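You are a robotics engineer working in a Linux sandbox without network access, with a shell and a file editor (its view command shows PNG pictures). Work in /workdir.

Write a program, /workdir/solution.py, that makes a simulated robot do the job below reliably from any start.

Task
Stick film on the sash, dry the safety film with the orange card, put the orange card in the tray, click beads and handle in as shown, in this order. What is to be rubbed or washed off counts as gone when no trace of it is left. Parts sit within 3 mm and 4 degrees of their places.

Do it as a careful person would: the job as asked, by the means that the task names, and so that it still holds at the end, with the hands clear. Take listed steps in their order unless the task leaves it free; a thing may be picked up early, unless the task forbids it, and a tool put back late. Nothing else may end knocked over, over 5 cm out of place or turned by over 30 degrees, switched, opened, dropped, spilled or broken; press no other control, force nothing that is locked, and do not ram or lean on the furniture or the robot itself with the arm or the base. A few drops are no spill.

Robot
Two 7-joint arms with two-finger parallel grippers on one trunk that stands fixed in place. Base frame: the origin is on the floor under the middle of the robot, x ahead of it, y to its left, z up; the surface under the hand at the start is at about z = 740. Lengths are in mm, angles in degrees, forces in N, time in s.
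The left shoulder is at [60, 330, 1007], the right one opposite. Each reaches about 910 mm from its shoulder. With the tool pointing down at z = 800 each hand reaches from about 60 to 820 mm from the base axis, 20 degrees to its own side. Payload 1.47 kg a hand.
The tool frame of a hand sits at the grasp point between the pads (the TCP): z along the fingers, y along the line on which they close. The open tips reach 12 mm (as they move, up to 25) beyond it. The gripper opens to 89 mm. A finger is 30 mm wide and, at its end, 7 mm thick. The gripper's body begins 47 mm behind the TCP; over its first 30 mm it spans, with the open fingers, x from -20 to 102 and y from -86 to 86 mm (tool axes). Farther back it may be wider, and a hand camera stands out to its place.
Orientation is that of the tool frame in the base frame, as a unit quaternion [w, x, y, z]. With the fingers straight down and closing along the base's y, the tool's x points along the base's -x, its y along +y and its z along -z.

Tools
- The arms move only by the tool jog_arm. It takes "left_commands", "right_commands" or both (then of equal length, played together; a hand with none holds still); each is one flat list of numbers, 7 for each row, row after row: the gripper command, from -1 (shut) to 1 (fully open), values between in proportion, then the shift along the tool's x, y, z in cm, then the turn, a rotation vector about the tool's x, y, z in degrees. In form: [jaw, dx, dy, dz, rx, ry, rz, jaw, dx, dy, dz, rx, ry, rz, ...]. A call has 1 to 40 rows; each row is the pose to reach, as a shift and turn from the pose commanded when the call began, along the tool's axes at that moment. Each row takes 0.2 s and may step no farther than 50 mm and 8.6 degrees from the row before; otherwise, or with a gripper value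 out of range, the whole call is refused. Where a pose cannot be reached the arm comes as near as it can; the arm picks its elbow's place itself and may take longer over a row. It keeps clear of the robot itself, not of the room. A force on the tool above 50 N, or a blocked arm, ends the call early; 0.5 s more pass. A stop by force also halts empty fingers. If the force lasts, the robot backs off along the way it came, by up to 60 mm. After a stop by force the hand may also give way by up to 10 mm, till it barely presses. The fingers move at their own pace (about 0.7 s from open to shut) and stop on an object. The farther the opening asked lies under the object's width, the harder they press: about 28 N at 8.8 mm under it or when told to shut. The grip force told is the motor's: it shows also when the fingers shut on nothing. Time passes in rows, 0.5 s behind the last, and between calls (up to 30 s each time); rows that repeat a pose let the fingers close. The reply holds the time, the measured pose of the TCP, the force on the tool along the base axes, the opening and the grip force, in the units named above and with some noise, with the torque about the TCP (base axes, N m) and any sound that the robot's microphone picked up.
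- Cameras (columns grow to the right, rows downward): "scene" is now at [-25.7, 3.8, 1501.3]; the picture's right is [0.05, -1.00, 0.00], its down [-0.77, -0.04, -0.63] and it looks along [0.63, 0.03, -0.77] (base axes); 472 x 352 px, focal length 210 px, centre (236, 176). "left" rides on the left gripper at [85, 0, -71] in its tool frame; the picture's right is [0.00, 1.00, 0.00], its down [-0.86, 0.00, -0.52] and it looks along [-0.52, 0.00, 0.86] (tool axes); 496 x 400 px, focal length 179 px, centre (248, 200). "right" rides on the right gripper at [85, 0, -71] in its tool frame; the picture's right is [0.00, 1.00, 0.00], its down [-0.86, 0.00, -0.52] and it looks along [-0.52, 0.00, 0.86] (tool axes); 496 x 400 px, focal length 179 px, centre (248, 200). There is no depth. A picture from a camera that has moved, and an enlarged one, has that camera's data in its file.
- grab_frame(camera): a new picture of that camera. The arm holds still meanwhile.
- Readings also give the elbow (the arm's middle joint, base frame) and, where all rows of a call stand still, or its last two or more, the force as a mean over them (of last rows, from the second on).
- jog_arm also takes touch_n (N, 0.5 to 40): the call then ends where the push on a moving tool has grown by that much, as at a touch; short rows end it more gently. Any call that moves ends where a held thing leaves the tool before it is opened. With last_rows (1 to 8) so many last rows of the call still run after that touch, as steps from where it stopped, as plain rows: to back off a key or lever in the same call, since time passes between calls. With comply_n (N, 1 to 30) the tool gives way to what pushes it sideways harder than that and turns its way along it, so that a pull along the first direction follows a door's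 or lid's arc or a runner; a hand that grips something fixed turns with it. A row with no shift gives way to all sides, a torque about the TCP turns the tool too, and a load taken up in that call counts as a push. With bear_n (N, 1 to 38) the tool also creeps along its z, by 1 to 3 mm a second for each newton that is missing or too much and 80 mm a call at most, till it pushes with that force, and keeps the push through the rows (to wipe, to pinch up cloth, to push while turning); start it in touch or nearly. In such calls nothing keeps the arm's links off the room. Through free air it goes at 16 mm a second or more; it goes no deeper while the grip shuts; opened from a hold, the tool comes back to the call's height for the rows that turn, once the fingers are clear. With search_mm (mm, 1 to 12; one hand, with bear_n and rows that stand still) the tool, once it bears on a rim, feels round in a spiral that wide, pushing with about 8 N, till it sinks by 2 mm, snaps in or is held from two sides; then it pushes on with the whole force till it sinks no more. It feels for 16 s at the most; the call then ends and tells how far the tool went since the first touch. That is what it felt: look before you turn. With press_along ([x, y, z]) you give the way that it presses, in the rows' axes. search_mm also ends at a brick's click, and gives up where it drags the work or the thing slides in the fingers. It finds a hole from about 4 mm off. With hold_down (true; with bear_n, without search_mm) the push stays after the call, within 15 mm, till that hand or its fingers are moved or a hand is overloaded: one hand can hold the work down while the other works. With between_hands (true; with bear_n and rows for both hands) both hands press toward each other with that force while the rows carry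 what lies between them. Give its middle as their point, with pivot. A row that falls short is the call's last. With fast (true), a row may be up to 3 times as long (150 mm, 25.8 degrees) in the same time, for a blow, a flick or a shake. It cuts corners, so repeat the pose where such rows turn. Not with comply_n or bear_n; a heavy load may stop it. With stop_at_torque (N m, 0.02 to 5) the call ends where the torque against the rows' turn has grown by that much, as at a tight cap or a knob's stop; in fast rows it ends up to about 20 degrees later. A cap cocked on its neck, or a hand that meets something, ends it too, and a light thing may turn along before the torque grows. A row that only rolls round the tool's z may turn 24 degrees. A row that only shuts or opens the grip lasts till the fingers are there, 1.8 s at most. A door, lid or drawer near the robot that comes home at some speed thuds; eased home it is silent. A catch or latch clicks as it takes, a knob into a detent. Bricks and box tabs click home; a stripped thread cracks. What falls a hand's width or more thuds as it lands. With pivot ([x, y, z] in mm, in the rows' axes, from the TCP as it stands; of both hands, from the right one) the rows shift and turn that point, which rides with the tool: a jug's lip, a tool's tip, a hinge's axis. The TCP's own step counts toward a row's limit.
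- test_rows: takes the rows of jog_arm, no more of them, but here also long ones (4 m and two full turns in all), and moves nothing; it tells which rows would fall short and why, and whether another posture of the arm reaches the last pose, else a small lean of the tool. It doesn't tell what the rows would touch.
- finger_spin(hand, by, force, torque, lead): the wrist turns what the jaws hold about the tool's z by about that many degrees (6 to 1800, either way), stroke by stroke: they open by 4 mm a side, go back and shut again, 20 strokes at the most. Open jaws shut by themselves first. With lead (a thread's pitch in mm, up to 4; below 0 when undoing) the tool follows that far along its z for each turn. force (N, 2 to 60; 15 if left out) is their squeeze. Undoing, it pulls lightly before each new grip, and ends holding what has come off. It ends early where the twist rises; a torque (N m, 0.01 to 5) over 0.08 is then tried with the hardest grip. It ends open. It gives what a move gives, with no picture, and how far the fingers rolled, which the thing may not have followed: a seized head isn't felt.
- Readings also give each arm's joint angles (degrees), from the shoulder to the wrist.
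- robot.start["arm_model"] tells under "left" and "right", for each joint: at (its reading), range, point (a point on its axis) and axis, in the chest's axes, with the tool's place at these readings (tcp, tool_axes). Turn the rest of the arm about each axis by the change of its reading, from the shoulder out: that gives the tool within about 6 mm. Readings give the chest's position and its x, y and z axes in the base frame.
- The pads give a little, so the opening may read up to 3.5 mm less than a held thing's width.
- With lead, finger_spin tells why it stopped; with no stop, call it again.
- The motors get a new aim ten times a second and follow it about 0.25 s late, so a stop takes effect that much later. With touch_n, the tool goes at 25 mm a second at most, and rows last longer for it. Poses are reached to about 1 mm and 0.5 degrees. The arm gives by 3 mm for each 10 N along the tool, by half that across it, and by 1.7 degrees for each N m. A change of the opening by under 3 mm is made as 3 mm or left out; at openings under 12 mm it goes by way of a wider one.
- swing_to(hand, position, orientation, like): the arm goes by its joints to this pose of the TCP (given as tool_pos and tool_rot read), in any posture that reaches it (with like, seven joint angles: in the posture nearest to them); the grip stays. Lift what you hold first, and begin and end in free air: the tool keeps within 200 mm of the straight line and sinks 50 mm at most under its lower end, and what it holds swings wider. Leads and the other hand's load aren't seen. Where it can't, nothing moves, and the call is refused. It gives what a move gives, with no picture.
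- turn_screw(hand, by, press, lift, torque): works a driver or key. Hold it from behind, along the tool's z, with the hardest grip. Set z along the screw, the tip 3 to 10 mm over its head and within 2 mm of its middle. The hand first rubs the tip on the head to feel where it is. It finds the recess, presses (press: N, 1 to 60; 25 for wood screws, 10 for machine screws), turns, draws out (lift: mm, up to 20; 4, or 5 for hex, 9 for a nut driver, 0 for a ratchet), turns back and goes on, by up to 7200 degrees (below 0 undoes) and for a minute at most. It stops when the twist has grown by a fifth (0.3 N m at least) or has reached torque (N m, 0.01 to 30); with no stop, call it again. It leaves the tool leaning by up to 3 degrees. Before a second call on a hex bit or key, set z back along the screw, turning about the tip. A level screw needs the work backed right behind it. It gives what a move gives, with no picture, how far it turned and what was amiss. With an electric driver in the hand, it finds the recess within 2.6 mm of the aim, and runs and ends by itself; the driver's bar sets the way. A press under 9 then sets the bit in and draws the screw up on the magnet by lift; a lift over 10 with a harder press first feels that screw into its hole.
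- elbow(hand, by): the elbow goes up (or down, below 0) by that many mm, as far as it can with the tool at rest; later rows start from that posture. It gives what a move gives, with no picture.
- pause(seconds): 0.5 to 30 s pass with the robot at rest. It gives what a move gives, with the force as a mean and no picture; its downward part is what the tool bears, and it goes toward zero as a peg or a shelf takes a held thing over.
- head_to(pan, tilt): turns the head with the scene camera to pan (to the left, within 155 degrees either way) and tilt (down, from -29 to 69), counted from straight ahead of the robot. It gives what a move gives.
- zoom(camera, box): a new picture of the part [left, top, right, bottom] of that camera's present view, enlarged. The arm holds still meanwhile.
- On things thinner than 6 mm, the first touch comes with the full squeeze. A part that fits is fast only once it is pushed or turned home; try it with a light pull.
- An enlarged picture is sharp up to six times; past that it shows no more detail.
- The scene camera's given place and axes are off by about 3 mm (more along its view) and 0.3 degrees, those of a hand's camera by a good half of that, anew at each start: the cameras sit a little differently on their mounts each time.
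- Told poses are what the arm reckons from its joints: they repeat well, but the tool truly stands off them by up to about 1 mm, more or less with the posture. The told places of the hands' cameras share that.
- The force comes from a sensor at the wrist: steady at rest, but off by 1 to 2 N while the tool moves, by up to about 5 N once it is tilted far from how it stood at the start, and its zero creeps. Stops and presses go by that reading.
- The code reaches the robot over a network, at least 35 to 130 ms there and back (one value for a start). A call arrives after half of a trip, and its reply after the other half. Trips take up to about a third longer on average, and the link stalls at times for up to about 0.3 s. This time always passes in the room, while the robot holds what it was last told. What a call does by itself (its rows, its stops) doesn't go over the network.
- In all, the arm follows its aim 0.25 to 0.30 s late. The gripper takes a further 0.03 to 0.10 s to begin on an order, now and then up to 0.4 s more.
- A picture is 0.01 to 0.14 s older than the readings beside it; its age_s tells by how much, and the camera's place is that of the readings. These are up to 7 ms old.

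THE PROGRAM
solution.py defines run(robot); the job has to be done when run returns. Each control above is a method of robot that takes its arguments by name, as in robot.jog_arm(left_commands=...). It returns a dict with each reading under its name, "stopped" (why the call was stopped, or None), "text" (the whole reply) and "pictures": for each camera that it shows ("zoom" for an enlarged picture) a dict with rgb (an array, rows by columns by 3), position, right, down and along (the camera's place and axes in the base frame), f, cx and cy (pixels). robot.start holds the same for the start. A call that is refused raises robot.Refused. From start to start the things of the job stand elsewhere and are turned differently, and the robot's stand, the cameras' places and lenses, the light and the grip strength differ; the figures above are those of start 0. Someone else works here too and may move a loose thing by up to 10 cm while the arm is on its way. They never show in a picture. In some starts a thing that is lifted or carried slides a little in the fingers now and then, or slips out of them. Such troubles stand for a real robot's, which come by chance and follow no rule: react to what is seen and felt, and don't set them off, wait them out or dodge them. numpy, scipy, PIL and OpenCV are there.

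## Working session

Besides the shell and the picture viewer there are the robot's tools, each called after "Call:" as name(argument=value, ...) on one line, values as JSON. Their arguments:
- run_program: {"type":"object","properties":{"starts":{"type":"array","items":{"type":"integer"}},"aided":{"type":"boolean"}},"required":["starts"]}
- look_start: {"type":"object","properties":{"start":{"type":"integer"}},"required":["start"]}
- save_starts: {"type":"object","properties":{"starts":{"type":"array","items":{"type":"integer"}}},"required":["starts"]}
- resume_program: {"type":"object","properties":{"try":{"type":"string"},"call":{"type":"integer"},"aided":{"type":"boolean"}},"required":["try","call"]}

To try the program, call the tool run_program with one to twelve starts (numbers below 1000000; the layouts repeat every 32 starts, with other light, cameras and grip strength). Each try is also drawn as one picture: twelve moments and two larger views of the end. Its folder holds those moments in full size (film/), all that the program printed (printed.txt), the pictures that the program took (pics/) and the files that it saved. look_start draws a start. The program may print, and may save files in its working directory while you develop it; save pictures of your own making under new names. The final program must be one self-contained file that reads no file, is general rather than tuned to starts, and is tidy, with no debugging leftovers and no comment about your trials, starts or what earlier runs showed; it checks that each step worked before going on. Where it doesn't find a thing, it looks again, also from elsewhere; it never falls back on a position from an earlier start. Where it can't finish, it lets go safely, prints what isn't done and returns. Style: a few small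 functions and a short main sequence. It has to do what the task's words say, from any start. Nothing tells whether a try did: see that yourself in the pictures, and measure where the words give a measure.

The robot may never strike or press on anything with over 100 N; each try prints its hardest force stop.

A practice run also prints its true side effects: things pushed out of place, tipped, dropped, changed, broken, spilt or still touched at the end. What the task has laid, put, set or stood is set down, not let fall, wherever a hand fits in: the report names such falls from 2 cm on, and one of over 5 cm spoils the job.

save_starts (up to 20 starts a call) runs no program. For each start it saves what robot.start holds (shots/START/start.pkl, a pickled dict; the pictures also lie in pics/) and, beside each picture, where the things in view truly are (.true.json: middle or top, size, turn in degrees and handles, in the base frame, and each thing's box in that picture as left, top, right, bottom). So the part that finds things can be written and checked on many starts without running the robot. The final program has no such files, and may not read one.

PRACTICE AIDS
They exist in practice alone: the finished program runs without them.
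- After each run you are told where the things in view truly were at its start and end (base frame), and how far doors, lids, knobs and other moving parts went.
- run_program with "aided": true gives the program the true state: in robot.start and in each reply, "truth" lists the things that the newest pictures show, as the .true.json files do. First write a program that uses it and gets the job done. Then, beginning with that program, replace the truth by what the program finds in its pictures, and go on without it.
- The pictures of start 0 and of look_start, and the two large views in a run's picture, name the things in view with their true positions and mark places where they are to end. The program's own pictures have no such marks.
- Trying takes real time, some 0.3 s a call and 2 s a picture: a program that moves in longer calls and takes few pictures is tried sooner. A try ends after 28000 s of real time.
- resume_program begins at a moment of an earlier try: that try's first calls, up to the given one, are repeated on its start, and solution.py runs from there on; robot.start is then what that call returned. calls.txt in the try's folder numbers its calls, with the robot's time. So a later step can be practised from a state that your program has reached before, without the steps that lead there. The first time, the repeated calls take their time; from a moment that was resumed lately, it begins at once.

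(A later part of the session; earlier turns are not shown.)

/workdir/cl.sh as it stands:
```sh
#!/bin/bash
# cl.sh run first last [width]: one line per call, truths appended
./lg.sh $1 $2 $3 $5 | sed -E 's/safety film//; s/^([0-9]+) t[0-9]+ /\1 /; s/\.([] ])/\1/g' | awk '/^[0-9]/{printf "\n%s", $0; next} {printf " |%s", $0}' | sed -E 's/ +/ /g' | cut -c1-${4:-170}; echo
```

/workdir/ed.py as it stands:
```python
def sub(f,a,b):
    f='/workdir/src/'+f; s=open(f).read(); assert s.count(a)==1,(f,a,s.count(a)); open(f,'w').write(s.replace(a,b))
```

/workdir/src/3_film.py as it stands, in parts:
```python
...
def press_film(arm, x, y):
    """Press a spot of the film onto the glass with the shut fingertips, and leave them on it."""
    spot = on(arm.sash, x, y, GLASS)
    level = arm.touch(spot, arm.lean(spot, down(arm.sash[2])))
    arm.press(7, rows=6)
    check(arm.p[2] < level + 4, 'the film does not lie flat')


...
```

View /workdir/tmp/m.png

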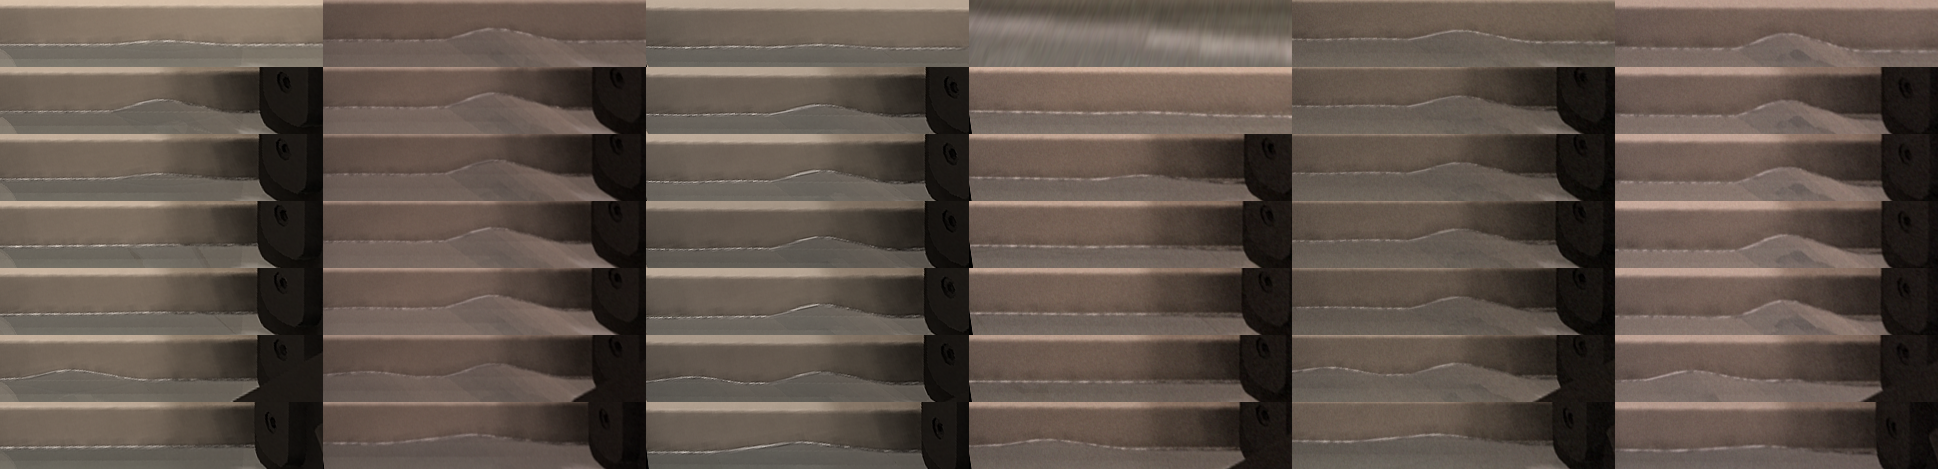

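```bash
cd /workdir && ls && wc -l src/*.py && cat src/3_film.py
```

```text
__pycache__
build.sh
cl.sh
dev
ds.py
ed.py
exp.sh
fl.sh
fs.py
fz.py
last.sh
lg.sh
mk.sh
mont.py
off.py
pics
pics.py
prof.py
rs.sh
runs
shots
slips.py
solution.py
src
start0
t1.py
t2.py
tmp
tz.sh
viz.py
  256 src/1_base.py
  211 src/2_vis.py
  190 src/3_film.py
  290 src/4_beads.py
   55 src/5_main.py
 1002 total
# ---------------------------------------------------------------- film

def film_grip(pose, z, pitch=40, offset=(0, 0, 0)):
    """Tool pose that holds the turned-up near left corner of a film lying at a pose and height."""
    tip = on(pose, -39.6, 69, z + 14.1) + rz(pose[2]) @ offset
    R = rz(pose[2]) @ ry(pitch - 90) @ down(90)
    return tip - TIP * R[:, 2], R


def find_film(arm):
    rough, _ = survey(arm, 'film', [LINER], range(-30, 31, 2))
    liner, picture = inspect(arm, 'film', LINER, rough, (105, 130))
    return refine(picture, FILM, vec(*on(liner, -16, 0, 0)[:2], liner[2]), (1.5, 1))[0]


def peel_film(arm):
    """Pinch the overhanging corner of the film and ease it off its liner."""
    film = find_film(arm)
    p, R = film_grip(film, LINER_TOP, offset=(-2, 0, -20))
    arm.grip(36)
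    arm.swing(p - 50 * R[:, 2] + 80 * UP, R)
    arm.go(p - 35 * R[:, 2], R)
    arm.go(p, R, step=10)
    arm.go(*film_grip(film, LINER_TOP), step=5)
    arm.go(*film_grip(film, LINER_TOP))
    arm.grip(0)
    check(arm.holds(1, .85), 'the film is not between the fingers')
    check(not arm.jog(arm.p + 30 * UP, arm.R, 40, comply_n=1.5)['stopped'], 'the film does not come off its liner')
    arm.go(*film_grip(film, LINER_TOP, offset=(0, -50, 110)), step=6)
    arm.go(*film_grip(film, LINER_TOP, 15, (5, -82, 186)), step=15)
    check(arm.holds(1, .85), 'the film slipped out of the fingers')


def unroll_film(arm, place):
    """Roll the hanging film out on the glass from right to left."""
    arm.go(*film_grip(place, GLASS, 15, (10, -110, 200)), step=15)
    for angle, pitch in ((65, 15), (50, 15), (35, 20), (20, 28), (8, 36)):
        sin, cos = np.sin(np.radians(angle)), np.cos(np.radians(angle))
        arm.go(*film_grip(place, GLASS, pitch, (10 * sin, -170 * (1 - cos) - 12 * sin, 170 * sin)), step=8)
    arm.go(*film_grip(place, GLASS + 16), step=8)
    arm.feel(*film_grip(place, GLASS + 7), force=2)


def film_offset(arm):
    """Pose of the laid film from its place on the sash, by its far and right edges.
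    NaN if these do not show, or if some of the dark pane is bare outside the corner that the left hand holds.
    The camera has to be above FILM_VIEW, where a wave does not seem to shift the right edge."""
    picture = arm.picture(on(arm.sash, 15, -10, GLASS), (95, 130))
    sash = refine(picture, FRAME_CORNER, arm.sash, (5, 3, 1.5))[0]
    film, _, fit = refine(picture, LAID_FILM, sash + (-2, 2, 0), (8, 3, 1.5))
    pane = cv2.blur(sample(picture, WHITE, sash_grid(sash, (55, 85), GLASS, 1)), (9, 9))
    pane[:38, 115:] = np.nan
    return film - sash if fit > .6 and np.nanmin(pane) > np.nanmedian(pane) - .42 else np.full(3, np.nan)


def align_film(left, right, offset):
    """Slide the wet film about by its corner until all of it will fall inside the recess, and tell whether
    it will. The film clings and then slips, so a move that it has not followed is not asked for twice."""
    lag = np.zeros(3)
    for limit in np.linspace(.8, 1.5, 7):
        x, y, yaw = offset
        if np.isnan(x):
            break
        if max(1.7 * yaw - x, y + 1.2 * abs(yaw)) < limit and max(abs(x) + 1.7 * abs(yaw), -y) < 2.2:
            return True
        p = left.p - (x - 1.5 * yaw - .4, y + .8, 0) - lag / 2
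        left.jog(p, left.R, 2)
        lag += (p - left.p) * (1, 1, 0)
        offset = film_offset(right)
    return False


def lay_film(left, right):
    """Lay the film in the recess. If it cannot be brought square, peel it back steeply, so that
    the sash stays down, and lay it again with a better aim."""
    place = vec(*on(left.sash, -.2, -1.9, 0)[:2], left.sash[2] - .4)
    for _ in range(5):
        unroll_film(left, place)
        right.look_from(on(right.sash, *FILM_VIEW, GLASS), 250)
        offset = film_offset(right)
        if align_film(left, right, offset):
            return
        right.park()
        left.go(*film_grip(place, GLASS + 7, 20, (8, -112, 112)), step=4)
        check(left.holds(1, .85), 'the film slipped out of the fingers')
        place -= np.clip(np.nan_to_num(offset + (0, 1, 0)), -2, 2) * (.5, .8, 0)
    raise Failed('the film will not lie square in the recess')


def press_film(arm, x, y):
    """Press a spot of the film onto the glass with the shut fingertips, and leave them on it."""
    spot = on(arm.sash, x, y, GLASS)
    level = arm.touch(spot, arm.lean(spot, down(arm.sash[2])))
    arm.press(7, rows=6)
    check(arm.p[2] < level + 4, 'the film does not lie flat')


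def stick_film(left, right):
    """The right hand sticks the right half of the film down and holds it while the left hand lets go.
    Only then does the left half lie without waves, and can be stuck too."""
    if left.opening == 0:
        press_film(right, 45, -73)
        press_film(right, 45, -35)
        left.grip(12)
        left.go(left.p - 50 * left.R[:, 2], step=5)
        left.rise(940)
        left.go(left.p + (0, max(0, right.sash[1] + 250 - left.p[1]), 0))
        left.park()
    for x, y in ((45, 73), (-45, 73), (-45, -73)):
        press_film(right, x, y)
    right.look_from(on(right.sash, *FILM_VIEW, GLASS), 250)
    check(np.hypot(*film_offset(right)[:2]) < 3, 'the film is not in its place')
    right.park()


# ---------------------------------------------------------------- card

def take_card(arm):
    if arm.holds(CARD_WIDTH):
        return
    rough, _ = survey(arm, 'card holder', [HOLDER], range(-30, 31, 2))
    card, _ = inspect(arm, 'card', CARD, rough, (50, 85))
    p, R = on(card, 0, 0, CARD_TOP - 3), rz(card[2]) @ ry(5) @ down(90)
    arm.grip(30)
    arm.swing(p - 110 * R[:, 2], R)
    arm.go(p - 35 * R[:, 2], R)
    check(not arm.feel(p, R), 'the fingers met something on their way to the card')
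    arm.take('card', CARD_WIDTH)
    arm.picked_at = p, R
    arm.go(p - 110 * R[:, 2], R, step=15)


def wipe(arm, force):
    """Draw the card's edge over the whole film in overlapping strokes."""
    start = on(arm.sash, 15, -90, GLASS)
    lean = next((angle for angle in range(25, 45) if arm.inward(
        start + (WRIST + CARD_EDGE) * rx(-angle) @ UP)[1] < REACH), 45)
    R = rz(arm.sash[2]) @ rx(-lean) @ down(0)
    arm.swing(start + 100 * UP - CARD_EDGE * R[:, 2] + (0, 60, 0), R)
    for x in (15, -15):
        p = on(arm.sash, x, -90, GLASS) - CARD_EDGE * R[:, 2]
        arm.go(p + 25 * UP, R)
        check(arm.feel(p - 15 * UP, R) and arm.holds(CARD_WIDTH), 'the card did not meet the film')
        arm.press(force, rz(arm.sash[2]) @ vec(0, 170, 0), rows=22)
        arm.go(arm.p + 30 * UP)
    arm.rise(960)


def wet_area(arm):
    """Area of the pale patches of water on the film, leaving out the glare of the lamp."""
    picture = arm.look_down(on(arm.sash, 0, 0, GLASS), 260, (85, 115))
    blue = sample(picture, (0, 0, 1), sash_grid(arm.sash, (54, 82), GLASS, .5))
    glare = cv2.dilate(np.uint8(blue > np.log(200)), np.ones((11, 11)))
    return cv2.erode(np.uint8(blue > np.nanmedian(blue) + .12) & ~glare, np.ones((3, 3))).sum() / 4


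def dry_film(arm):
    take_card(arm)
    for force in (6, 10, 14):
        wipe(arm, force)
        if wet_area(arm) < 5:
            return
    raise Failed('the film is still wet')


def stow_card(arm):
    """Stand the card's edge in the tray and let its top down on the lower finger."""
    def slanted(pitch):
        return rz(tray[2]) @ rx(pitch - 90) @ down(0)

    take_card(arm)
    tray, _ = survey(arm, 'tray', [TRAY], range(-90, 90, 3))
    tray, _ = inspect(arm, 'tray', TRAY, tray, (110, 110))
    R = slanted(42)
    p = on(tray, 0, -45, TABLE + 4) - CARD_EDGE * R[:, 2]
    arm.swing(p + 120 * UP, R)
    arm.go(p + 45 * UP, R)
    seen, _ = search(arm.picture(on(tray, 0, 0, TRAY.z), (90, 90)), [TRAY], tray, (20, 20), tray[2] + np.arange(-8, 9))
    check(seen is not None and np.abs(seen - tray).max() < 7.5, 'the tray is no longer where it was seen')
    check(arm.feel(p - 12 * UP, R, force=2), 'the card did not meet the tray')
    arm.grip(26)
    for pitch, y, height in ((50, 5, 17), (60, 18, 10), (65, 28, 7), (65, 36, 7)):
        R = slanted(pitch)
        arm.go(on(tray, 0, y, TABLE + 4 + height) + R @ vec(0, 13, -22), R, step=4)
    picture = arm.look_down(on(tray, 0, 0, TRAY.z), 230, (110, 110))
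    card, _ = search(picture, [LAID_CARD], tray, (35, 35), range(0, 180, 3))
    check(card is not None, 'the card does not lie in the tray')
    arm.park()
```

```bash
cd /workdir && cat src/1_base.py && cat src/5_main.py && cat tmp/e_film.py && cat build.sh exp.sh fz.py prof.py
```

```text
"""Glaze a small sash: stick the film on, dry it with the card, put the card in the tray,
then click in the four beads and the handle.

Lengths are in mm, angles in degrees. A pose on the bench is (x, y, yaw) in the base frame.
"""
import cv2
import numpy as np
from scipy.ndimage import gaussian_filter1d
from scipy.spatial.transform import Rotation

TABLE, GLASS, RIM, LINER_TOP, CARD_TOP, SPINDLE_TOP = 740, 766.5, 778.3, 790.3, 821, 795
LONG, SHORT, BEAD_WIDTH, BEAD_HEIGHT, HUB, CARD_WIDTH = 199, 116, 11, 20, 21, 7.5
SPINDLE = (-88, -40)        # on the sash
FILM_VIEW = (10, -88)       # on the sash
DEEP = 14                   # how far the fingers reach down a bead while they carry it
TIP = 24                    # from the TCP to the shut fingertips
CARD_EDGE = 69              # from the TCP to the wiping edge of the held card
WRIST = 247                 # from the TCP back to the wrist
REACH = 700                 # from shoulder to wrist, with some bend left in the elbow


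class Failed(Exception):
    """A step did not work out."""


def check(condition, trouble):
    if not condition:
        raise Failed(trouble)


# ---------------------------------------------------------------- geometry

def vec(*values):
    return np.array(values, float)


def turn(axis, angle):
    return cv2.Rodrigues(np.radians(angle) * np.asarray(axis, float))[0]


def rx(angle):
    return turn((1, 0, 0), angle)


def ry(angle):
    return turn((0, 1, 0), angle)


def rz(angle):
    return turn((0, 0, 1), angle)


UP = vec(0, 0, 1)
CAMERA, CAMERA_AXES = vec(85, 0, -71), ry(-31) @ rz(90)


def down(yaw):
    """Tool pointing straight down, with its camera on the side that yaw points to."""
    return rz(yaw) @ rx(180)


def on(pose, x, y, z):
    """Base-frame point at (x, y) of a thing's own frame and at height z."""
    return vec(*pose[:2], 0) + rz(pose[2]) @ vec(x, y, z)


def project(camera, points):
    ray = np.asarray(points) - camera['position']
    scale = camera['f'] / (ray @ camera['along'])
    return np.stack([camera['cx'] + scale * (ray @ camera['right']),
                     camera['cy'] + scale * (ray @ camera['down'])], -1)


# ---------------------------------------------------------------- arms

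class Chain:
    """Kinematics of one arm, used to choose postures away from the joint limits."""

    def __init__(self, start, hand):
        model = start['arm_model'][hand]
        self.at, self.limits = np.array(model['at']), np.array(model['range'])
        self.points = np.array(model['point']) + start['chest position']
        self.axes = np.array(model['axis']) / np.linalg.norm(model['axis'], axis=1)[:, None]
        self.tcp = np.array(model['tcp']) + start['chest position']
        self.tool = Rotation.from_matrix(np.transpose(model['tool_axes'])).as_matrix()

    def forward(self, q):
        R, shift, points, axes = np.eye(3), np.zeros(3), [], []
        for point, axis, angle in zip(self.points, self.axes, q - self.at):
            points.append(R @ point + shift)
            axes.append(R @ axis)
            R = R @ turn(axis, angle)
            shift = points[-1] - R @ point
        return R @ self.tcp + shift, R @ self.tool, np.array(points), np.array(axes)

    def solve(self, p, R, q):
        rest = q * [1, 1, 1, 1, 0, 1, 0]
        for k in range(60):
            p_now, R_now, points, axes = self.forward(q)
            miss = np.r_[(p - p_now) / 300, cv2.Rodrigues(R @ R_now.T)[0].ravel()]
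            J = np.vstack([np.cross(axes, p_now - points).T / 300, axes.T])
            inverse = J.T @ np.linalg.inv(J @ J.T + 1e-3 * np.eye(6))
            step = np.degrees(inverse @ miss) + (k < 40) * .3 * (np.eye(7) - inverse @ J) @ (rest - q)
            q = np.clip(q + step / max(1, np.abs(step).max() / 23), self.limits[:, 0] + 3, self.limits[:, 1] - 3)
        return q, 300 * np.linalg.norm(miss)

    def posture(self, p, R, near):
        """Cost and joint angles of the most comfortable posture for a tool pose."""
        options = []
        for seed in [vec(20, 0, 0, 105, q5, 75, q7) for q5 in (0, 80, -80) for q7 in (-120, 0, 120)]:
            q, miss = self.solve(p, R, seed)
            margin = np.abs(q[:, None] - self.limits).min()
            options.append((100 * miss + .3 * np.abs(q[[1, 2, 4]]).sum() + 5 * max(0, 30 - margin)
                            + .1 * np.abs(q - near).sum(), q))
        return min(options, key=lambda option: option[0])


class Arm:
    """One arm, moved in base-frame poses. Both arms share `readings`, the newest reply."""

    def __init__(self, robot, hand, readings):
        self.robot, self.hand, self.readings = robot, hand, readings
        self.chain = Chain(robot.start, hand)
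        self.shoulder, self.side = self.chain.points[0], 1 if hand == 'left' else -1
        self.opening, self.clicked, self.picked_at = 89, False, None
        self.sash, self.bare_sash, self.camera_shift = None, None, np.zeros(3)

    def reading(self, name):
        return np.array(self.readings[f'{self.hand}_{name}'], float)

    p = property(lambda self: self.reading('tool_pos'))
    R = property(lambda self: Rotation.from_quat(np.roll(self.reading('tool_rot'), -1)).as_matrix())
    gap = property(lambda self: float(self.reading('finger_gap')))
    loaded = property(lambda self: self.opening == 0 and self.gap > 2)

    def call(self, tool, **arguments):
        try:
            reply = getattr(self.robot, tool)(**arguments)
        except self.robot.Refused as refusal:
            raise Failed(f'{tool} was refused: {refusal}') from None
        self.readings.update(reply)
        self.clicked |= any(sound in str(reply.get('heard')) for sound in ('snap', 'click'))
        return reply

    def jog(self, p, R, rows, opening=None, **options):
        shift = self.R.T @ (p - self.p) / 10
        spin = Rotation.from_matrix(self.R.T @ R).as_rotvec(degrees=True)
        rows = min(40, int(max(rows, np.linalg.norm(spin) // 7.5 + 1)))
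        before, self.opening = self.opening, self.opening if opening is None else min(opening, 89)
        commands = [[2 * (before + (self.opening - before) * t) / 89 - 1, *shift * t, *spin * t]
                    for t in np.arange(1, rows + 1) / rows]
        return self.call('jog_arm', **{f'{self.hand}_commands': np.ravel(commands).tolist()}, **options)

    def go(self, p, R=None, step=35):
        """Move in a straight line through free air."""
        R = self.R if R is None else R
        for _ in range(3):
            stopped = self.jog(p, R, np.linalg.norm(p - self.p) // step + 1)['stopped']
            check(not stopped, stopped)
            if np.linalg.norm(p - self.p) < 3:
                return
        check(np.linalg.norm(p - self.p) < 15, f'the {self.hand} arm falls short')

    def feel(self, p, R=None, force=3):
        """Move slowly toward p. Tells whether something was touched on the way."""
        rows = np.linalg.norm(p - self.p) // 4 + 1
        return bool(self.jog(p, self.R if R is None else R, rows, touch_n=force)['stopped'])

    def press(self, force, slide=(0, 0, 0), rows=8, **options):
        """Bear straight down, sliding if asked."""
        self.jog(self.p + slide, self.R, rows, bear_n=force, press_along=(self.R.T @ -UP).tolist(), **options)

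    def touch(self, spot, R):
        """Come down on a spot with the shut fingertips. Gives the TCP's height that is due there."""
        p = spot + (15 * abs(R[2, 0]) + 7 * abs(R[2, 1])) * UP - TIP * R[:, 2]
        self.go(self.p + max(10, p[2] + 35 - self.p[2]) * UP)
        self.grip(0)
        self.go(p + 35 * UP, R)
        check(self.feel(p - 12 * UP, R), 'the fingers met nothing')
        return p[2]

    def grip(self, opening):
        self.jog(self.p, self.R, 1, opening)

    def holds(self, width, tolerance=2.5):
        return self.opening == 0 and abs(self.gap - width) < tolerance

    def take(self, name, width):
        """Shut the fingers on a thing, and open them again if what they meet is not that wide."""
        opening = self.opening
        self.grip(0)
        if not self.holds(width):
            self.grip(opening)
            raise Failed(f'the {name} is not between the fingers')

    def is_fast(self):
        """Try the held thing with a light pull."""
        self.jog(self.p + 6 * UP, self.R, 6)
        return self.reading('contact_force')[2] < -5

    def posture(self, p, R):
        return self.chain.posture(p, R, self.reading('joint angles'))

    def swing(self, p, R):
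        """Go by the joints to a pose high above the bench."""
        self.rise()
        stopped = self.call('swing_to', hand=self.hand, position=p.tolist(), like=self.posture(p, R)[1].tolist(),
                            orientation=np.roll(Rotation.from_matrix(R).as_quat(), 1).tolist())['stopped']
        check(not stopped, stopped)

    def inward(self, p):
        """Level direction and distance from p to the shoulder."""
        way = (self.shoulder - p) * (1, 1, 0)
        return way / np.linalg.norm(way), np.linalg.norm(way)

    def lean(self, tip, R):
        """R, leaned toward the shoulder as far as it takes to reach a point with the fingertips."""
        way, distance = self.inward(tip)
        angle = np.degrees(np.arcsin(np.clip((distance - REACH + 5) / (WRIST + TIP), 0, .7)))
        return turn(np.cross(UP, way), angle) @ R

    def rise(self, height=910):
        """Draw the hand up out of the work, and a little toward the shoulder if it is far out."""
        if self.p[2] < height - 5:
            self.go(self.p + 30 * UP)
            way, distance = self.inward(self.p)
            self.go(self.p + max(0, height - self.p[2]) * UP + np.clip(distance - 640, 0, 80) * way)

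    def park(self):
        self.swing(vec(300, self.side * 450, 1050), down(0))

    def picture(self, point, half):
        """Enlarged hand-camera picture of the level rectangle with the given half sides round a point."""
        right, below, along = (self.R @ CAMERA_AXES).T
        camera = dict(self.robot.start['pictures'][self.hand], position=self.p + self.R @ CAMERA,
                      right=right, down=below, along=along)
        corners = project(camera, [point + vec(a * half[0], b * half[1], 0) for a in (-1, 1) for b in (-1, 1)])
        size = camera['rgb'].shape[1::-1]
        box = np.r_[np.clip(corners.min(0), 0, np.subtract(size, 80)), np.clip(corners.max(0), 80, size)]
        picture = self.call('zoom', camera=self.hand, box=box.astype(int).tolist())['pictures']['zoom']
        return dict(picture, position=picture['position'] + self.R @ self.camera_shift)

    def look_from(self, point, height, yaw=0):
        """Bring the hand camera straight above a point, or as near to that as the arm reaches."""
        R = rz(yaw) @ ry(-12) @ down(0)
        p = point + height * UP - R @ CAMERA
        stretch = p - WRIST * R[:, 2] - self.shoulder
        p = p - stretch * max(0, 1 - REACH / np.linalg.norm(stretch))
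        self.swing(p, R)
        self.go(p, R)

    def look_down(self, point, height, half, yaw=0):
        self.look_from(point, height, yaw)
        return self.picture(point, half)


# ---------------------------------------------------------------- the job

def locate_sash(left, right):
    right.park()
    left.park()
    measure_sash(right, find_sash(right))
    right.park()
    measure_sash(left, right.sash)


def free_hands(arms):
    """Put back what the hands hold, and take them out of the way."""
    for arm in arms:
        try:
            if arm.loaded:
                set_down(arm, *arm.picked_at)
            arm.grip(max(arm.opening, arm.gap + 8))
            arm.park()
        except Failed as trouble:
            print(f'While freeing the {arm.hand} hand: {trouble}.')


def attempt(left, right, tries, step):
    """Try a step until it works, and tell whether it did. Between tries only the card is kept in hand."""
    for _ in range(tries):
        try:
            step()
            return True
        except Failed as trouble:
            print(f'At {left.readings["time_s"]:.0f} s: {trouble}.')
        free_hands([right] if left.holds(CARD_WIDTH, 1.5) else [right, left])
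    free_hands([right, left])
    return False


def run(robot):
    readings = dict(robot.start)
    left, right = Arm(robot, 'left', readings), Arm(robot, 'right', readings)
    steps = [('finding the sash', 3, lambda: locate_sash(left, right)),
             ('peeling the film', 3, lambda: peel_film(left)),
             ('laying the film', 1, lambda: lay_film(left, right)),
             ('sticking the film', 2, lambda: stick_film(left, right)),
             ('drying the film', 4, lambda: dry_film(left)),
             ('putting the card in the tray', 4, lambda: stow_card(left)),
             ('the far long bead', 6, lambda: fit_bead(left, right, LONG, 64.5, 0, -90, -1)),
             ('the near long bead', 6, lambda: fit_bead(left, right, LONG, -64.5, 0, -90, 1)),
             ('the left short bead', 6, lambda: fit_bead(left, right, SHORT, 0, 94.5, 0, -1)),
             ('the right short bead', 6, lambda: fit_bead(left, right, SHORT, 0, -94.5, 0, 1)),
             ('the handle', 6, lambda: fit_handle(left, right))]
    for k, (_, tries, step) in enumerate(steps):
        if not attempt(left, right, tries, step):
            print('Not done:', ', '.join(name for name, _, _ in steps[k:]))
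            return
    right.park()
    print('Done.')
def run(robot):
    left, right = begin(robot)
    peel_film(left); lay_film(left, right); stick_film(left, right)
#!/bin/bash
# build.sh            -> final program;   build.sh "film card beads" -> development build with log
cd /workdir
cat src/*.py > solution.py
if [ -n "$1" ]; then echo "STAGES='$1'" >> solution.py; cat dev/expbase.py >> solution.py; echo >> solution.py; cat dev/hook.py >> solution.py; fi
python3 -m pyflakes solution.py 2>/dev/null || python3 -m py_compile solution.py
#!/bin/bash
cd /workdir; cat src/*.py dev/expbase.py - dev/hook.py > solution.py; python3 -m py_compile solution.py
# top z of the film after each stick_film call
import re,glob,sys
for d in sorted(glob.glob('runs/'+sys.argv[1])):
    L=open(d+'/log.txt').read().split('\n'); out=[]; cur=None; on=False
    for l in L:
        m=re.match(r'(\d+) t\d+ (.) (\S+) ',l)
        if m:
            cur=m
            if 'stick_film' in l or 'press_film' in l: on=True
            if 'take_card' in l or 'survey' in l and on: break
            if 'press_film/press' in l: out.append('P')
            if 'stick_film/grip' in l: out.append('open')
        elif on and 'T safety film' in l:
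            v=re.findall(r'-?\d+\.?\d*',l); out.append('%s:%d/%d'%(cur.group(3).split('/')[-1][:2],float(v[4]),float(v[6])-766))
    print(d[5:].replace('start',''),*out)
import glob,json,sys,numpy as np,cv2
from PIL import Image
exec(open('src/1_base.py').read())
rows=[]
n=int(sys.argv[1])
for a in sys.argv[2:]:
    s,x0,y0=a.split(','); x0,y0=int(x0),int(y0)
    fs=sorted(glob.glob('runs/%s/pics/*zoom.png'%s))[-n:]
    col=[]
    for f in fs:
        c=json.load(open(f[:-4]+'.json')); c={k:np.array(v) for k,v in c.items()}
        im=np.array(Image.open(f).convert('RGB'))
        Y,Z=np.meshgrid(np.arange(85,-60,-.45),np.arange(780,760,-.3))
        P=np.stack([np.full(Y.shape,x0+68.),Y+y0,Z],-1); px=(project(c,P)-.5).astype('float32')
        col.append(cv2.remap(im,px[...,0],px[...,1],cv2.INTER_CUBIC))
    rows.append(np.vstack(col))
Image.fromarray(np.hstack(rows)).save('tmp/m.png')
```

```bash
cd /workdir && python3 prof.py 6 078_start135,540,-100 && echo ok; cat dev/expbase.py; cat dev/hook.py | head -80; cat tz.sh fs.py
```

```text
ok

def arms(robot):
    if 'left' not in robot.start.get('pictures', {}):
        robot.start['pictures'] = {h: robot.grab_frame(camera=h)['pictures'][h] for h in ('left', 'right')}
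    readings = dict(robot.start)
    return Arm(robot, 'left', readings), Arm(robot, 'right', readings)
def truth(arm, name):
    return [t for t in arm.readings.get('truth', []) if t['name'] == name]
def begin(robot):
    left, right = arms(robot)
    locate_sash(left, right); left.park()
    return left, right
def resumed(robot, x0, y0):
    left, right = arms(robot)
    left.sash = right.sash = vec(x0, y0, 0)
    for a in (left, right): a.opening = 0 if a.gap < 3 else a.gap
    return left, right
def sideview(right):
    right.rise()
    R = rz(90) @ ry(-35) @ down(0)
    right.go(on(right.sash, 20, -150, 900), R); right.go(on(right.sash, 20, -110, 835), R)
    right.picture(on(right.sash, 0, 50, GLASS), (80, 110))
    right.go(on(right.sash, 20, -150, 900), R)
def auto(robot):
    left, right = arms(robot)
    p = left.p
    return resumed(robot, round((p[0] + 58 - 40) / 50) * 50 + 40, round((p[1] - 67) / 50) * 50)

import sys, time
LOG = open('log.txt', 'w')
def log(*a): print(*a, file=LOG, flush=True)
_call = Arm.call
LAST = set()
def call(self, tool, **kw):
    who = [f.name for f in __import__('traceback').extract_stack()[-6:-1] if f.name not in ('run', 'call', 'jog', 'attempt', '<module>', '_run_code', '_run_module_as_main', 'go_', 'w_', '<lambda>')]
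    call.n += 1
    r = _call(self, tool, **kw)
    o = {k[0]: v for k, v in kw.items() if k in ('touch_n', 'bear_n', 'search_mm')}
    stop = (r['stopped'] or '')
    stop = 'TOUCH' if 'as much as was asked' in stop else stop[:200]
    log(call.n, 't%.0f' % self.readings['time_s'], self.hand[0], '/'.join(who), o or '', self.p.round(1), 'F', self.reading('contact_force').round().astype(int), 'gap', self.gap, 'q', self.reading('joint angles').round().astype(int), r.get('heard') or '', stop)
    for t in r.get('truth', []):
        if t['name'] in ('safety film', 'orange card', 'long bead', 'short bead', 'sash handle', 'tray'):
            key = (t['name'], tuple(t.get('centre', t.get('top'))), t['yaw'], t.get('tilt'), tuple(t.get('foot_top_z', ())))
            if key not in LAST:
                LAST.add(key); log('      T', *key, 'rel', (self.R.T @ (vec(*key[1]) - self.p)).round())
    return r
call.n = 0
Arm.call = call
_match = match
def match(picture, shape, *a):
    r = _match(picture, shape, *a); log('      match %.2f' % r[0], r[1].round(1), shape.z); return r
_refine = refine
def refine(*a, **k):
    r = _refine(*a, **k); log('      refine', r[0].round(2), round(r[1], 4), round(r[2], 2)); return r
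np.set_printoptions(suppress=True, linewidth=200)
_run = run
def run(robot):
    try: _run(robot)
    except Failed as e: print('GAVE UP', e)
def _wrap(n):
    g = globals(); f = g[n]
    def w_(*a, **k):
        r = f(*a, **k); log('      ' + n.upper(), None if r is None else np.round(r, 2)); return r
    g[n] = w_
for n in ('brightness', 'film_offset', 'wet_area', 'fallen_part', 'descend'): _wrap(n)
_Finit = Failed.__init__
def _fi(self, *a): _Finit(self, *a); log('      FAILED', *a)
Failed.__init__ = _fi

_go = Arm.go
def go_(self, p, R=None, step=35):
    R = self.R if R is None else R
    _go(self, p, R, step)
    e, a = np.linalg.norm(self.p - p), np.degrees(np.linalg.norm(cv2.Rodrigues(R.T @ self.R)[0]))
    if e > 4 or a > 2.5: log('      SHORT %.1f mm %.1f deg' % (e, a))
Arm.go = go_
#!/bin/bash
./cl.sh $1 $2 $3 400 | sed -E 's/ rel \[[^]]*\]//g; s/\| T (long|short|sash|orange|tray)[^|]*//g; s/\| T sho.*//; s/gap [0-9.]* //' | grep -E "T \(|press|feel|stopped|OFFSET" | cut -c1-140
import re,glob,sys
for d in sorted(glob.glob('runs/'+sys.argv[1])):
    try: L=open(d+'/log.txt').read().split('\n')
    except: continue
    f=lambda s:' '.join('%.1f'%float(x) for x in re.findall(r'-?\d+\.?\d*|nan',s))
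    offs=['(%s)'%f(l.split('OFFSET')[1]) for l in L if 'FILM_OFFSET' in l]
    F=[(i,l) for i,l in enumerate(L) if 'T safety film' in l]
    if not offs: print(d); continue
    k=next((i for i,l in enumerate(L) if 'stick_film/park' in l),len(L))
    sh=lambda l: re.sub(r'\.0|,','',re.sub(r' rel.*','',l.split('film')[1]))
    pre=[l for i,l in F if i<k][-1]
    print(d[5:].replace('start',''),*offs[:-1],sh(pre),'->',offs[-1],sh(F[-1][1]),*[l.strip()[:70] for l in L if 'FAILED' in l])
```

View /workdir/tmp/m.png

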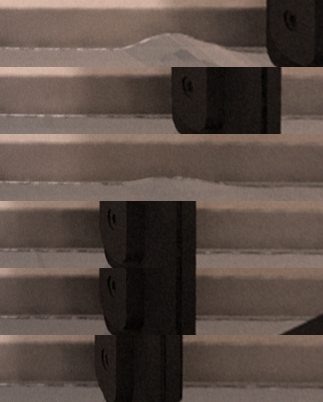

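```bash
cd /workdir && python3 fz.py '068*' && python3 - <<'E'
from ed import sub
sub('3_film.py', """        press_film(right, 45, -73)
        press_film(right, 45, -35)
""", """        for y in (-73, -35, 5, 35):
            press_film(right, 45, y)
""")
E
./exp.sh < tmp/e_film.py
```

```text
068_160 P pr:5/36 go:7/36 P pr:8/36 open gr:8/32 go:2/3 go:0/1 P P P
068_161 go:6/37 gr:6/37 P pr:5/37 go:7/36 P pr:8/36 open gr:8/32 go:4/5 go:0/1 P P P
068_162 go:14/38 fe:7/37 P pr:8/37 P open gr:8/33 go:5/5 P P P
068_163 fe:6/36 P pr:5/36 go:5/36 P open gr:6/32 go:6/5 P P P
068_164 P P pr:11/38 open gr:11/34 go:2/2 go:0/1 P P P
068_165 fe:10/40 P pr:12/40 P open gr:12/36 go:2/3 go:0/1 P P P
068_166 go:4/35 fe:5/36 P P open gr:5/31 go:5/5 P P P
068_167 fe:11/39 P pr:11/38 P open gr:11/34 go:1/2 go:0/1 P P P
068_168 P pr:5/36 go:6/36 fe:7/36 P pr:9/36 open gr:9/32 go:4/4 go:0/1 P P P
068_169 fe:7/37 P P open gr:7/32 go:4/5 go:0/1 P P P
068_170 fe:8/36 P P open gr:8/32 go:5/5 go:0/1 P P P
068_171 P fe:8/38 P pr:9/38 open gr:10/34 go:4/4 go:0/1 P P P
```

Call:
run_program(starts=[162,163,166,160,161,164], aided=true)

```text
start 162: the program ran to its end; ended at 170 s after 101 calls; force stops 0; side effects: none; picture: runs/079_start162/film.png
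truly, at the start (base frame, mm): safety film middle [644.0, 310.0, 790.0], turned -90.0 degrees; orange card middle [463.0, 235.0, 785.0], turned -90.0 degrees; tray top [513.0, 432.0, 744.0], turned -101.0 degrees; long bead middle [665.0, -368.0, 745.0], turned -114.0 degrees; short bead middle [452.0, -220.0, 745.0], turned 71.0 degrees; long bead middle [767.0, -136.0, 745.0], turned -106.0 degrees; short bead middle [428.0, -57.0, 745.0], turned -170.0 degrees; sash handle middle [483.0, -343.0, 749.0], turned -128.0 degrees; small sash middle [590.0, 0.0, 773.0], turned -90.0 degrees; drip tray middle [513.0, 432.0, 751.0], turned -101.0 degrees
truly, at the end (base frame, mm): safety film middle [591.0, 0.0, 767.0], turned -90.0 degrees; orange card middle [463.0, 235.0, 785.0], turned -90.0 degrees; tray top [513.0, 432.0, 744.0], turned -101.0 degrees; long bead middle [665.0, -368.0, 745.0], turned -114.0 degrees; short bead middle [452.0, -220.0, 745.0], turned 71.0 degrees; long bead middle [767.0, -136.0, 745.0], turned -106.0 degrees; short bead middle [428.0, -57.0, 745.0], turned -170.0 degrees; sash handle middle [483.0, -343.0, 749.0], turned -128.0 degrees; drip tray middle [513.0, 432.0, 751.0], turned -101.0 degrees

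start 163: the program ran to its end; ended at 154 s after 99 calls; force stops 0; side effects: none; picture: runs/079_start163/film.png
truly, at the start (base frame, mm): safety film middle [594.0, 160.0, 790.0], turned -90.0 degrees; orange card middle [413.0, 85.0, 785.0], turned -90.0 degrees; tray top [434.0, 233.0, 744.0], turned -89.0 degrees; long bead middle [592.0, -569.0, 745.0], turned 17.0 degrees; short bead middle [380.0, -224.0, 745.0], turned 164.0 degrees; long bead middle [678.0, -410.0, 745.0], turned 67.0 degrees; short bead middle [590.0, -411.0, 745.0], turned 9.0 degrees; sash handle middle [497.0, -393.0, 749.0], turned -44.0 degrees; drip tray middle [434.0, 233.0, 751.0], turned -89.0 degrees; small sash middle [540.0, -150.0, 773.0], turned -90.0 degrees
truly, at the end (base frame, mm): safety film middle [540.0, -150.0, 767.0], turned -90.0 degrees; orange card middle [413.0, 85.0, 785.0], turned -90.0 degrees; tray top [434.0, 233.0, 744.0], turned -89.0 degrees; long bead middle [592.0, -569.0, 745.0], turned 17.0 degrees; short bead middle [380.0, -224.0, 745.0], turned 164.0 degrees; long bead middle [678.0, -410.0, 745.0], turned 67.0 degrees; short bead middle [590.0, -411.0, 745.0], turned 9.0 degrees; sash handle middle [497.0, -393.0, 749.0], turned -44.0 degrees; drip tray middle [434.0, 233.0, 751.0], turned -89.0 degrees

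start 166: the program ran to its end; ended at 88 s after 51 calls; force stops 1, the hardest at 50 N; side effects: sash film is still touched; picture: runs/079_start166/film.png
truly, at the start (base frame, mm): safety film middle [644.0, 310.0, 790.0], turned -90.0 degrees; orange card middle [463.0, 235.0, 785.0], turned -90.0 degrees; tray top [524.0, 433.0, 744.0], turned -84.0 degrees; long bead middle [557.0, -244.0, 745.0], turned 159.0 degrees; short bead middle [626.0, -430.0, 745.0], turned 71.0 degrees; long bead middle [698.0, -353.0, 745.0], turned -170.0 degrees; short bead middle [759.0, -135.0, 745.0], turned 174.0 degrees; sash handle middle [437.0, 2.0, 749.0], turned -76.0 degrees; small sash middle [590.0, 0.0, 773.0], turned -90.0 degrees; drip tray middle [524.0, 433.0, 751.0], turned -84.0 degrees
truly, at the end (base frame, mm): safety film middle [588.0, 0.0, 787.0], turned -91.0 degrees; orange card middle [463.0, 235.0, 785.0], turned -90.0 degrees; tray top [524.0, 433.0, 744.0], turned -84.0 degrees; long bead middle [557.0, -244.0, 745.0], turned 159.0 degrees; short bead middle [626.0, -430.0, 745.0], turned 71.0 degrees; long bead middle [698.0, -353.0, 745.0], turned -170.0 degrees; short bead middle [759.0, -135.0, 745.0], turned 174.0 degrees; sash handle middle [437.0, 2.0, 749.0], turned -76.0 degrees; small sash middle [590.0, 0.0, 773.0], turned -90.0 degrees; sash leaflet middle [918.0, 7.0, 873.0], turned -91.0 degrees; drip tray middle [524.0, 433.0, 751.0], turned -84.0 degrees
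GAVE UP stopped in row 1 (right hand): the held thing left the tool; the commanded pose is now the measured one

start 160: the program ran to its end; ended at 191 s after 126 calls; force stops 0; side effects: none; picture: runs/079_start160/film.png
truly, at the start (base frame, mm): safety film middle [644.0, 210.0, 790.0], turned -90.0 degrees; orange card middle [463.0, 135.0, 785.0], turned -90.0 degrees; tray top [512.0, 312.0, 744.0], turned -102.0 degrees; long bead middle [779.0, -457.0, 745.0], turned -91.0 degrees; short bead middle [423.0, -88.0, 745.0], turned -173.0 degrees; long bead middle [735.0, -357.0, 745.0], turned -88.0 degrees; short bead middle [438.0, -338.0, 745.0], turned 168.0 degrees; sash handle middle [617.0, -383.0, 749.0], turned 42.0 degrees; drip tray middle [512.0, 312.0, 751.0], turned -102.0 degrees; small sash middle [590.0, -100.0, 773.0], turned -90.0 degrees
truly, at the end (base frame, mm): safety film middle [591.0, -101.0, 767.0], turned -90.0 degrees; orange card middle [463.0, 135.0, 785.0], turned -90.0 degrees; tray top [512.0, 312.0, 744.0], turned -102.0 degrees; long bead middle [779.0, -457.0, 745.0], turned -91.0 degrees; short bead middle [423.0, -88.0, 745.0], turned -173.0 degrees; long bead middle [735.0, -357.0, 745.0], turned -88.0 degrees; short bead middle [438.0, -338.0, 745.0], turned 168.0 degrees; sash handle middle [617.0, -383.0, 749.0], turned 42.0 degrees; drip tray middle [512.0, 312.0, 751.0], turned -102.0 degrees

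start 161: the program ran to its end; ended at 157 s after 98 calls; force stops 0; side effects: none; picture: runs/079_start161/film.png
truly, at the start (base frame, mm): safety film middle [644.0, 210.0, 790.0], turned -90.0 degrees; orange card middle [463.0, 135.0, 785.0], turned -90.0 degrees; tray top [458.0, 302.0, 744.0], turned -87.0 degrees; long bead middle [491.0, -311.0, 745.0], turned -4.0 degrees; short bead middle [538.0, -455.0, 745.0], turned -3.0 degrees; long bead middle [738.0, -444.0, 750.0], turned -94.0 degrees; short bead middle [439.0, -118.0, 745.0], turned -1.0 degrees; sash handle middle [788.0, -418.0, 749.0], turned 104.0 degrees; small sash middle [590.0, -100.0, 773.0], turned -90.0 degrees; drip tray middle [458.0, 302.0, 751.0], turned -87.0 degrees
truly, at the end (base frame, mm): safety film middle [590.0, -101.0, 767.0], turned -90.0 degrees; orange card middle [463.0, 135.0, 785.0], turned -90.0 degrees; tray top [458.0, 302.0, 744.0], turned -87.0 degrees; long bead middle [491.0, -311.0, 745.0], turned -4.0 degrees; short bead middle [538.0, -455.0, 745.0], turned -3.0 degrees; long bead middle [738.0, -444.0, 750.0], turned -94.0 degrees; short bead middle [439.0, -118.0, 745.0], turned -1.0 degrees; sash handle middle [788.0, -418.0, 749.0], turned 104.0 degrees; drip tray middle [458.0, 302.0, 751.0], turned -87.0 degrees

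start 164: the program ran to its end; ended at 101 s after 62 calls; force stops 0; side effects: sash film is still touched; picture: runs/079_start164/film.png
truly, at the start (base frame, mm): safety film middle [644.0, 260.0, 790.0], turned -90.0 degrees; orange card middle [463.0, 185.0, 785.0], turned -90.0 degrees; tray top [508.0, 372.0, 744.0], turned -115.0 degrees; long bead middle [442.0, -283.0, 745.0], turned 100.0 degrees; short bead middle [421.0, -57.0, 745.0], turned 6.0 degrees; long bead middle [756.0, -291.0, 745.0], turned 71.0 degrees; short bead middle [577.0, -354.0, 745.0], turned 85.0 degrees; sash handle middle [598.0, -428.0, 749.0], turned -153.0 degrees; drip tray middle [508.0, 372.0, 751.0], turned -115.0 degrees
truly, at the end (base frame, mm): safety film middle [590.0, -49.0, 784.0], turned -90.0 degrees; orange card middle [463.0, 185.0, 785.0], turned -90.0 degrees; tray top [508.0, 372.0, 744.0], turned -115.0 degrees; long bead middle [442.0, -283.0, 745.0], turned 100.0 degrees; short bead middle [421.0, -57.0, 745.0], turned 6.0 degrees; long bead middle [756.0, -291.0, 745.0], turned 71.0 degrees; short bead middle [577.0, -354.0, 745.0], turned 85.0 degrees; sash handle middle [598.0, -428.0, 749.0], turned -153.0 degrees; small sash middle [590.0, -50.0, 773.0], turned -90.0 degrees; sash leaflet middle [936.0, -122.0, 873.0], turned -85.0 degrees; drip tray middle [508.0, 372.0, 751.0], turned -115.0 degrees
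GAVE UP the film does not lie flat
```

```bash
cd /workdir && python3 fz.py '079*'; ./tz.sh 079_start166 36 60; echo; ./tz.sh 079_start164 40 70; tail -5 runs/079_start166/log.txt | cut -c1-300
```

```text
079_160 go:8/37 P P fe:5/35 P pr:7/35 go:6/35 fe:6/35 P open gr:7/30 go:4/4 go:0/1 P P P
079_161 fe:5/37 P pr:6/37 P P go:7/37 fe:6/36 P pr:7/36 open gr:7/31 go:5/5 go:4/4 go:0/1 P P P
079_162 fe:6/37 P fe:7/37 P fe:6/36 P fe:3/35 P pr:0/33 open gr:0/28 go:0/1 P P P
079_163 P pr:7/36 P pr:7/36 fe:8/36 P fe:8/36 P open gr:8/31 go:5/5 go:4/4 sw:3/3 go:0/1 P P P
079_164 fe:7/37 P fe:8/37 P fe:6/36 P
079_166 go:8/43 fe:10/40 P pr:11/41 go:12/41
36 l unroll_film/go [537.6 -41.4 941.7] F [0 0 0] | T (613, -70, 876) -72 61 (810, 941)
37 l unroll_film/go [535.2 -2 917.2] F [0 0 0] | T (610, -31, 851) -73 61 (786, 917)
38 l unroll_film/go [535 29.8 885.6] F [0 0 0] | T (607, -13, 826) -81 53 (766, 885)
39 l unroll_film/go [534.4 52.1 849.4] F [0 0 0] | T (597, -9, 808) -89 39 (766, 849)
40 l unroll_film/go [534.4 64.4 819.3] F [3 -1 -1] | T (591, -2, 793) -91 18 (766, 819)
41 l unroll_film/go [535.4 66.6 812.9] F [6 -2 -1] | T (591, -1, 790) -91 11 (766, 813)
42 l unroll_film/feel {'t': 2} [535.4 67.3 808.3] F [4 0 -1] TOUCH | T (591, -1, 787) -91 8 (766, 808)
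44 r look_from/go [531.5 -87 928.6] F [0 0 0] | T (591, -1, 787) -91 8 (766, 809)
45 r film_offset/picture [531.5 -87 928.6] F [0 0 0] | refine [590.35 1.05 -0.03] 1 1.0 | refine [591.82 0.2 0.17] 1 0.89 | FILM_OFFSET [1.4
48 r touch/go [636.4 -72.8 826.4] F [0 0 0] | T (591, -1, 788) -91 8 (766, 809)
49 r touch/feel {'t': 3} [635.3 -72.1 792] F [0 -1 2] stopped in row 10 (right hand): the force on the tool passed its limit at 50 N (the re
50 r press_film/press {'b': 7} [635.2 -71.2 791.5] F [-3 -2 7] | T (588, 0, 787) -91 11 (766, 807)
51 r touch/go [635.8 -71.6 822.2] F [0 0 0] stopped in row 1 (right hand): the held thing left the tool; the commanded pose is now the measu

40 l unroll_film/go [533.7 13 819.5] F [0 -1 0] | T (594, -53, 793) -90 23 (766, 819)
41 l unroll_film/go [534 16.3 811.7] F [2 -2 0] | T (592, -51, 789) -90 10 (766, 811)
42 l unroll_film/feel {'t': 2} [532.2 18.5 803] F [2 0 1] | T (590, -49, 785) -90 5 (766, 803)
45 r film_offset/picture [532.4 -136.5 929.3] F [0 0 0] | refine [590.48 -48.92 -0.09] 1 1.0 | refine [591.48 -48.48 -0.02] 1 1.0 | FILM_OFF
49 r touch/feel {'t': 3} [635.9 -122.6 791.8] F [0 0 0] TOUCH | T (590, -49, 785) -90 7 (766, 803)
50 r press_film/press {'b': 7} [636 -122.5 791.7] F [-4 -1 7] 
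55 r touch/feel {'t': 3} [635.5 -83.4 791.9] F [0 0 1] TOUCH | T (590, -49, 785) -90 8 (766, 803)
56 r press_film/press {'b': 7} [635.7 -83.3 791.8] F [-3 -1 7] 
61 r touch/feel {'t': 3} [636.2 -44.5 794.8] F [0 0 1] TOUCH | T (590, -49, 784) -90 6 (766, 802)
62 r press_film/press {'b': 7} [636.3 -44.4 794.6] F [-3 -2 7] | FAILED the film does not lie flat
50 t87 r stick_film/press_film/press {'b': 7} [635.2 -71.2 791.5] F [-3 -2  7] gap 0.0 q [22 42  2 86 -2 52 25]  
      T safety film (588.0, 0.0, 787.0) -91.0 11 (766.0, 807.0) rel [-47. -71.   5.]
51 t88 r press_film/touch/go  [635.8 -71.6 822.2] F [0 0 0] gap 0.0 q [22 40  2 85 -2 55 25]  stopped in row 1 (right hand): the held thing left the tool; the commanded pose is now the measured one
      T safety film (588.0, 0.0, 787.0) -91.0 12 (766.0, 807.0) rel [-48. -71.  35.]
      FAILED stopped in row 1 (right hand): the held thing left the tool; the commanded pose is now the measured one
```

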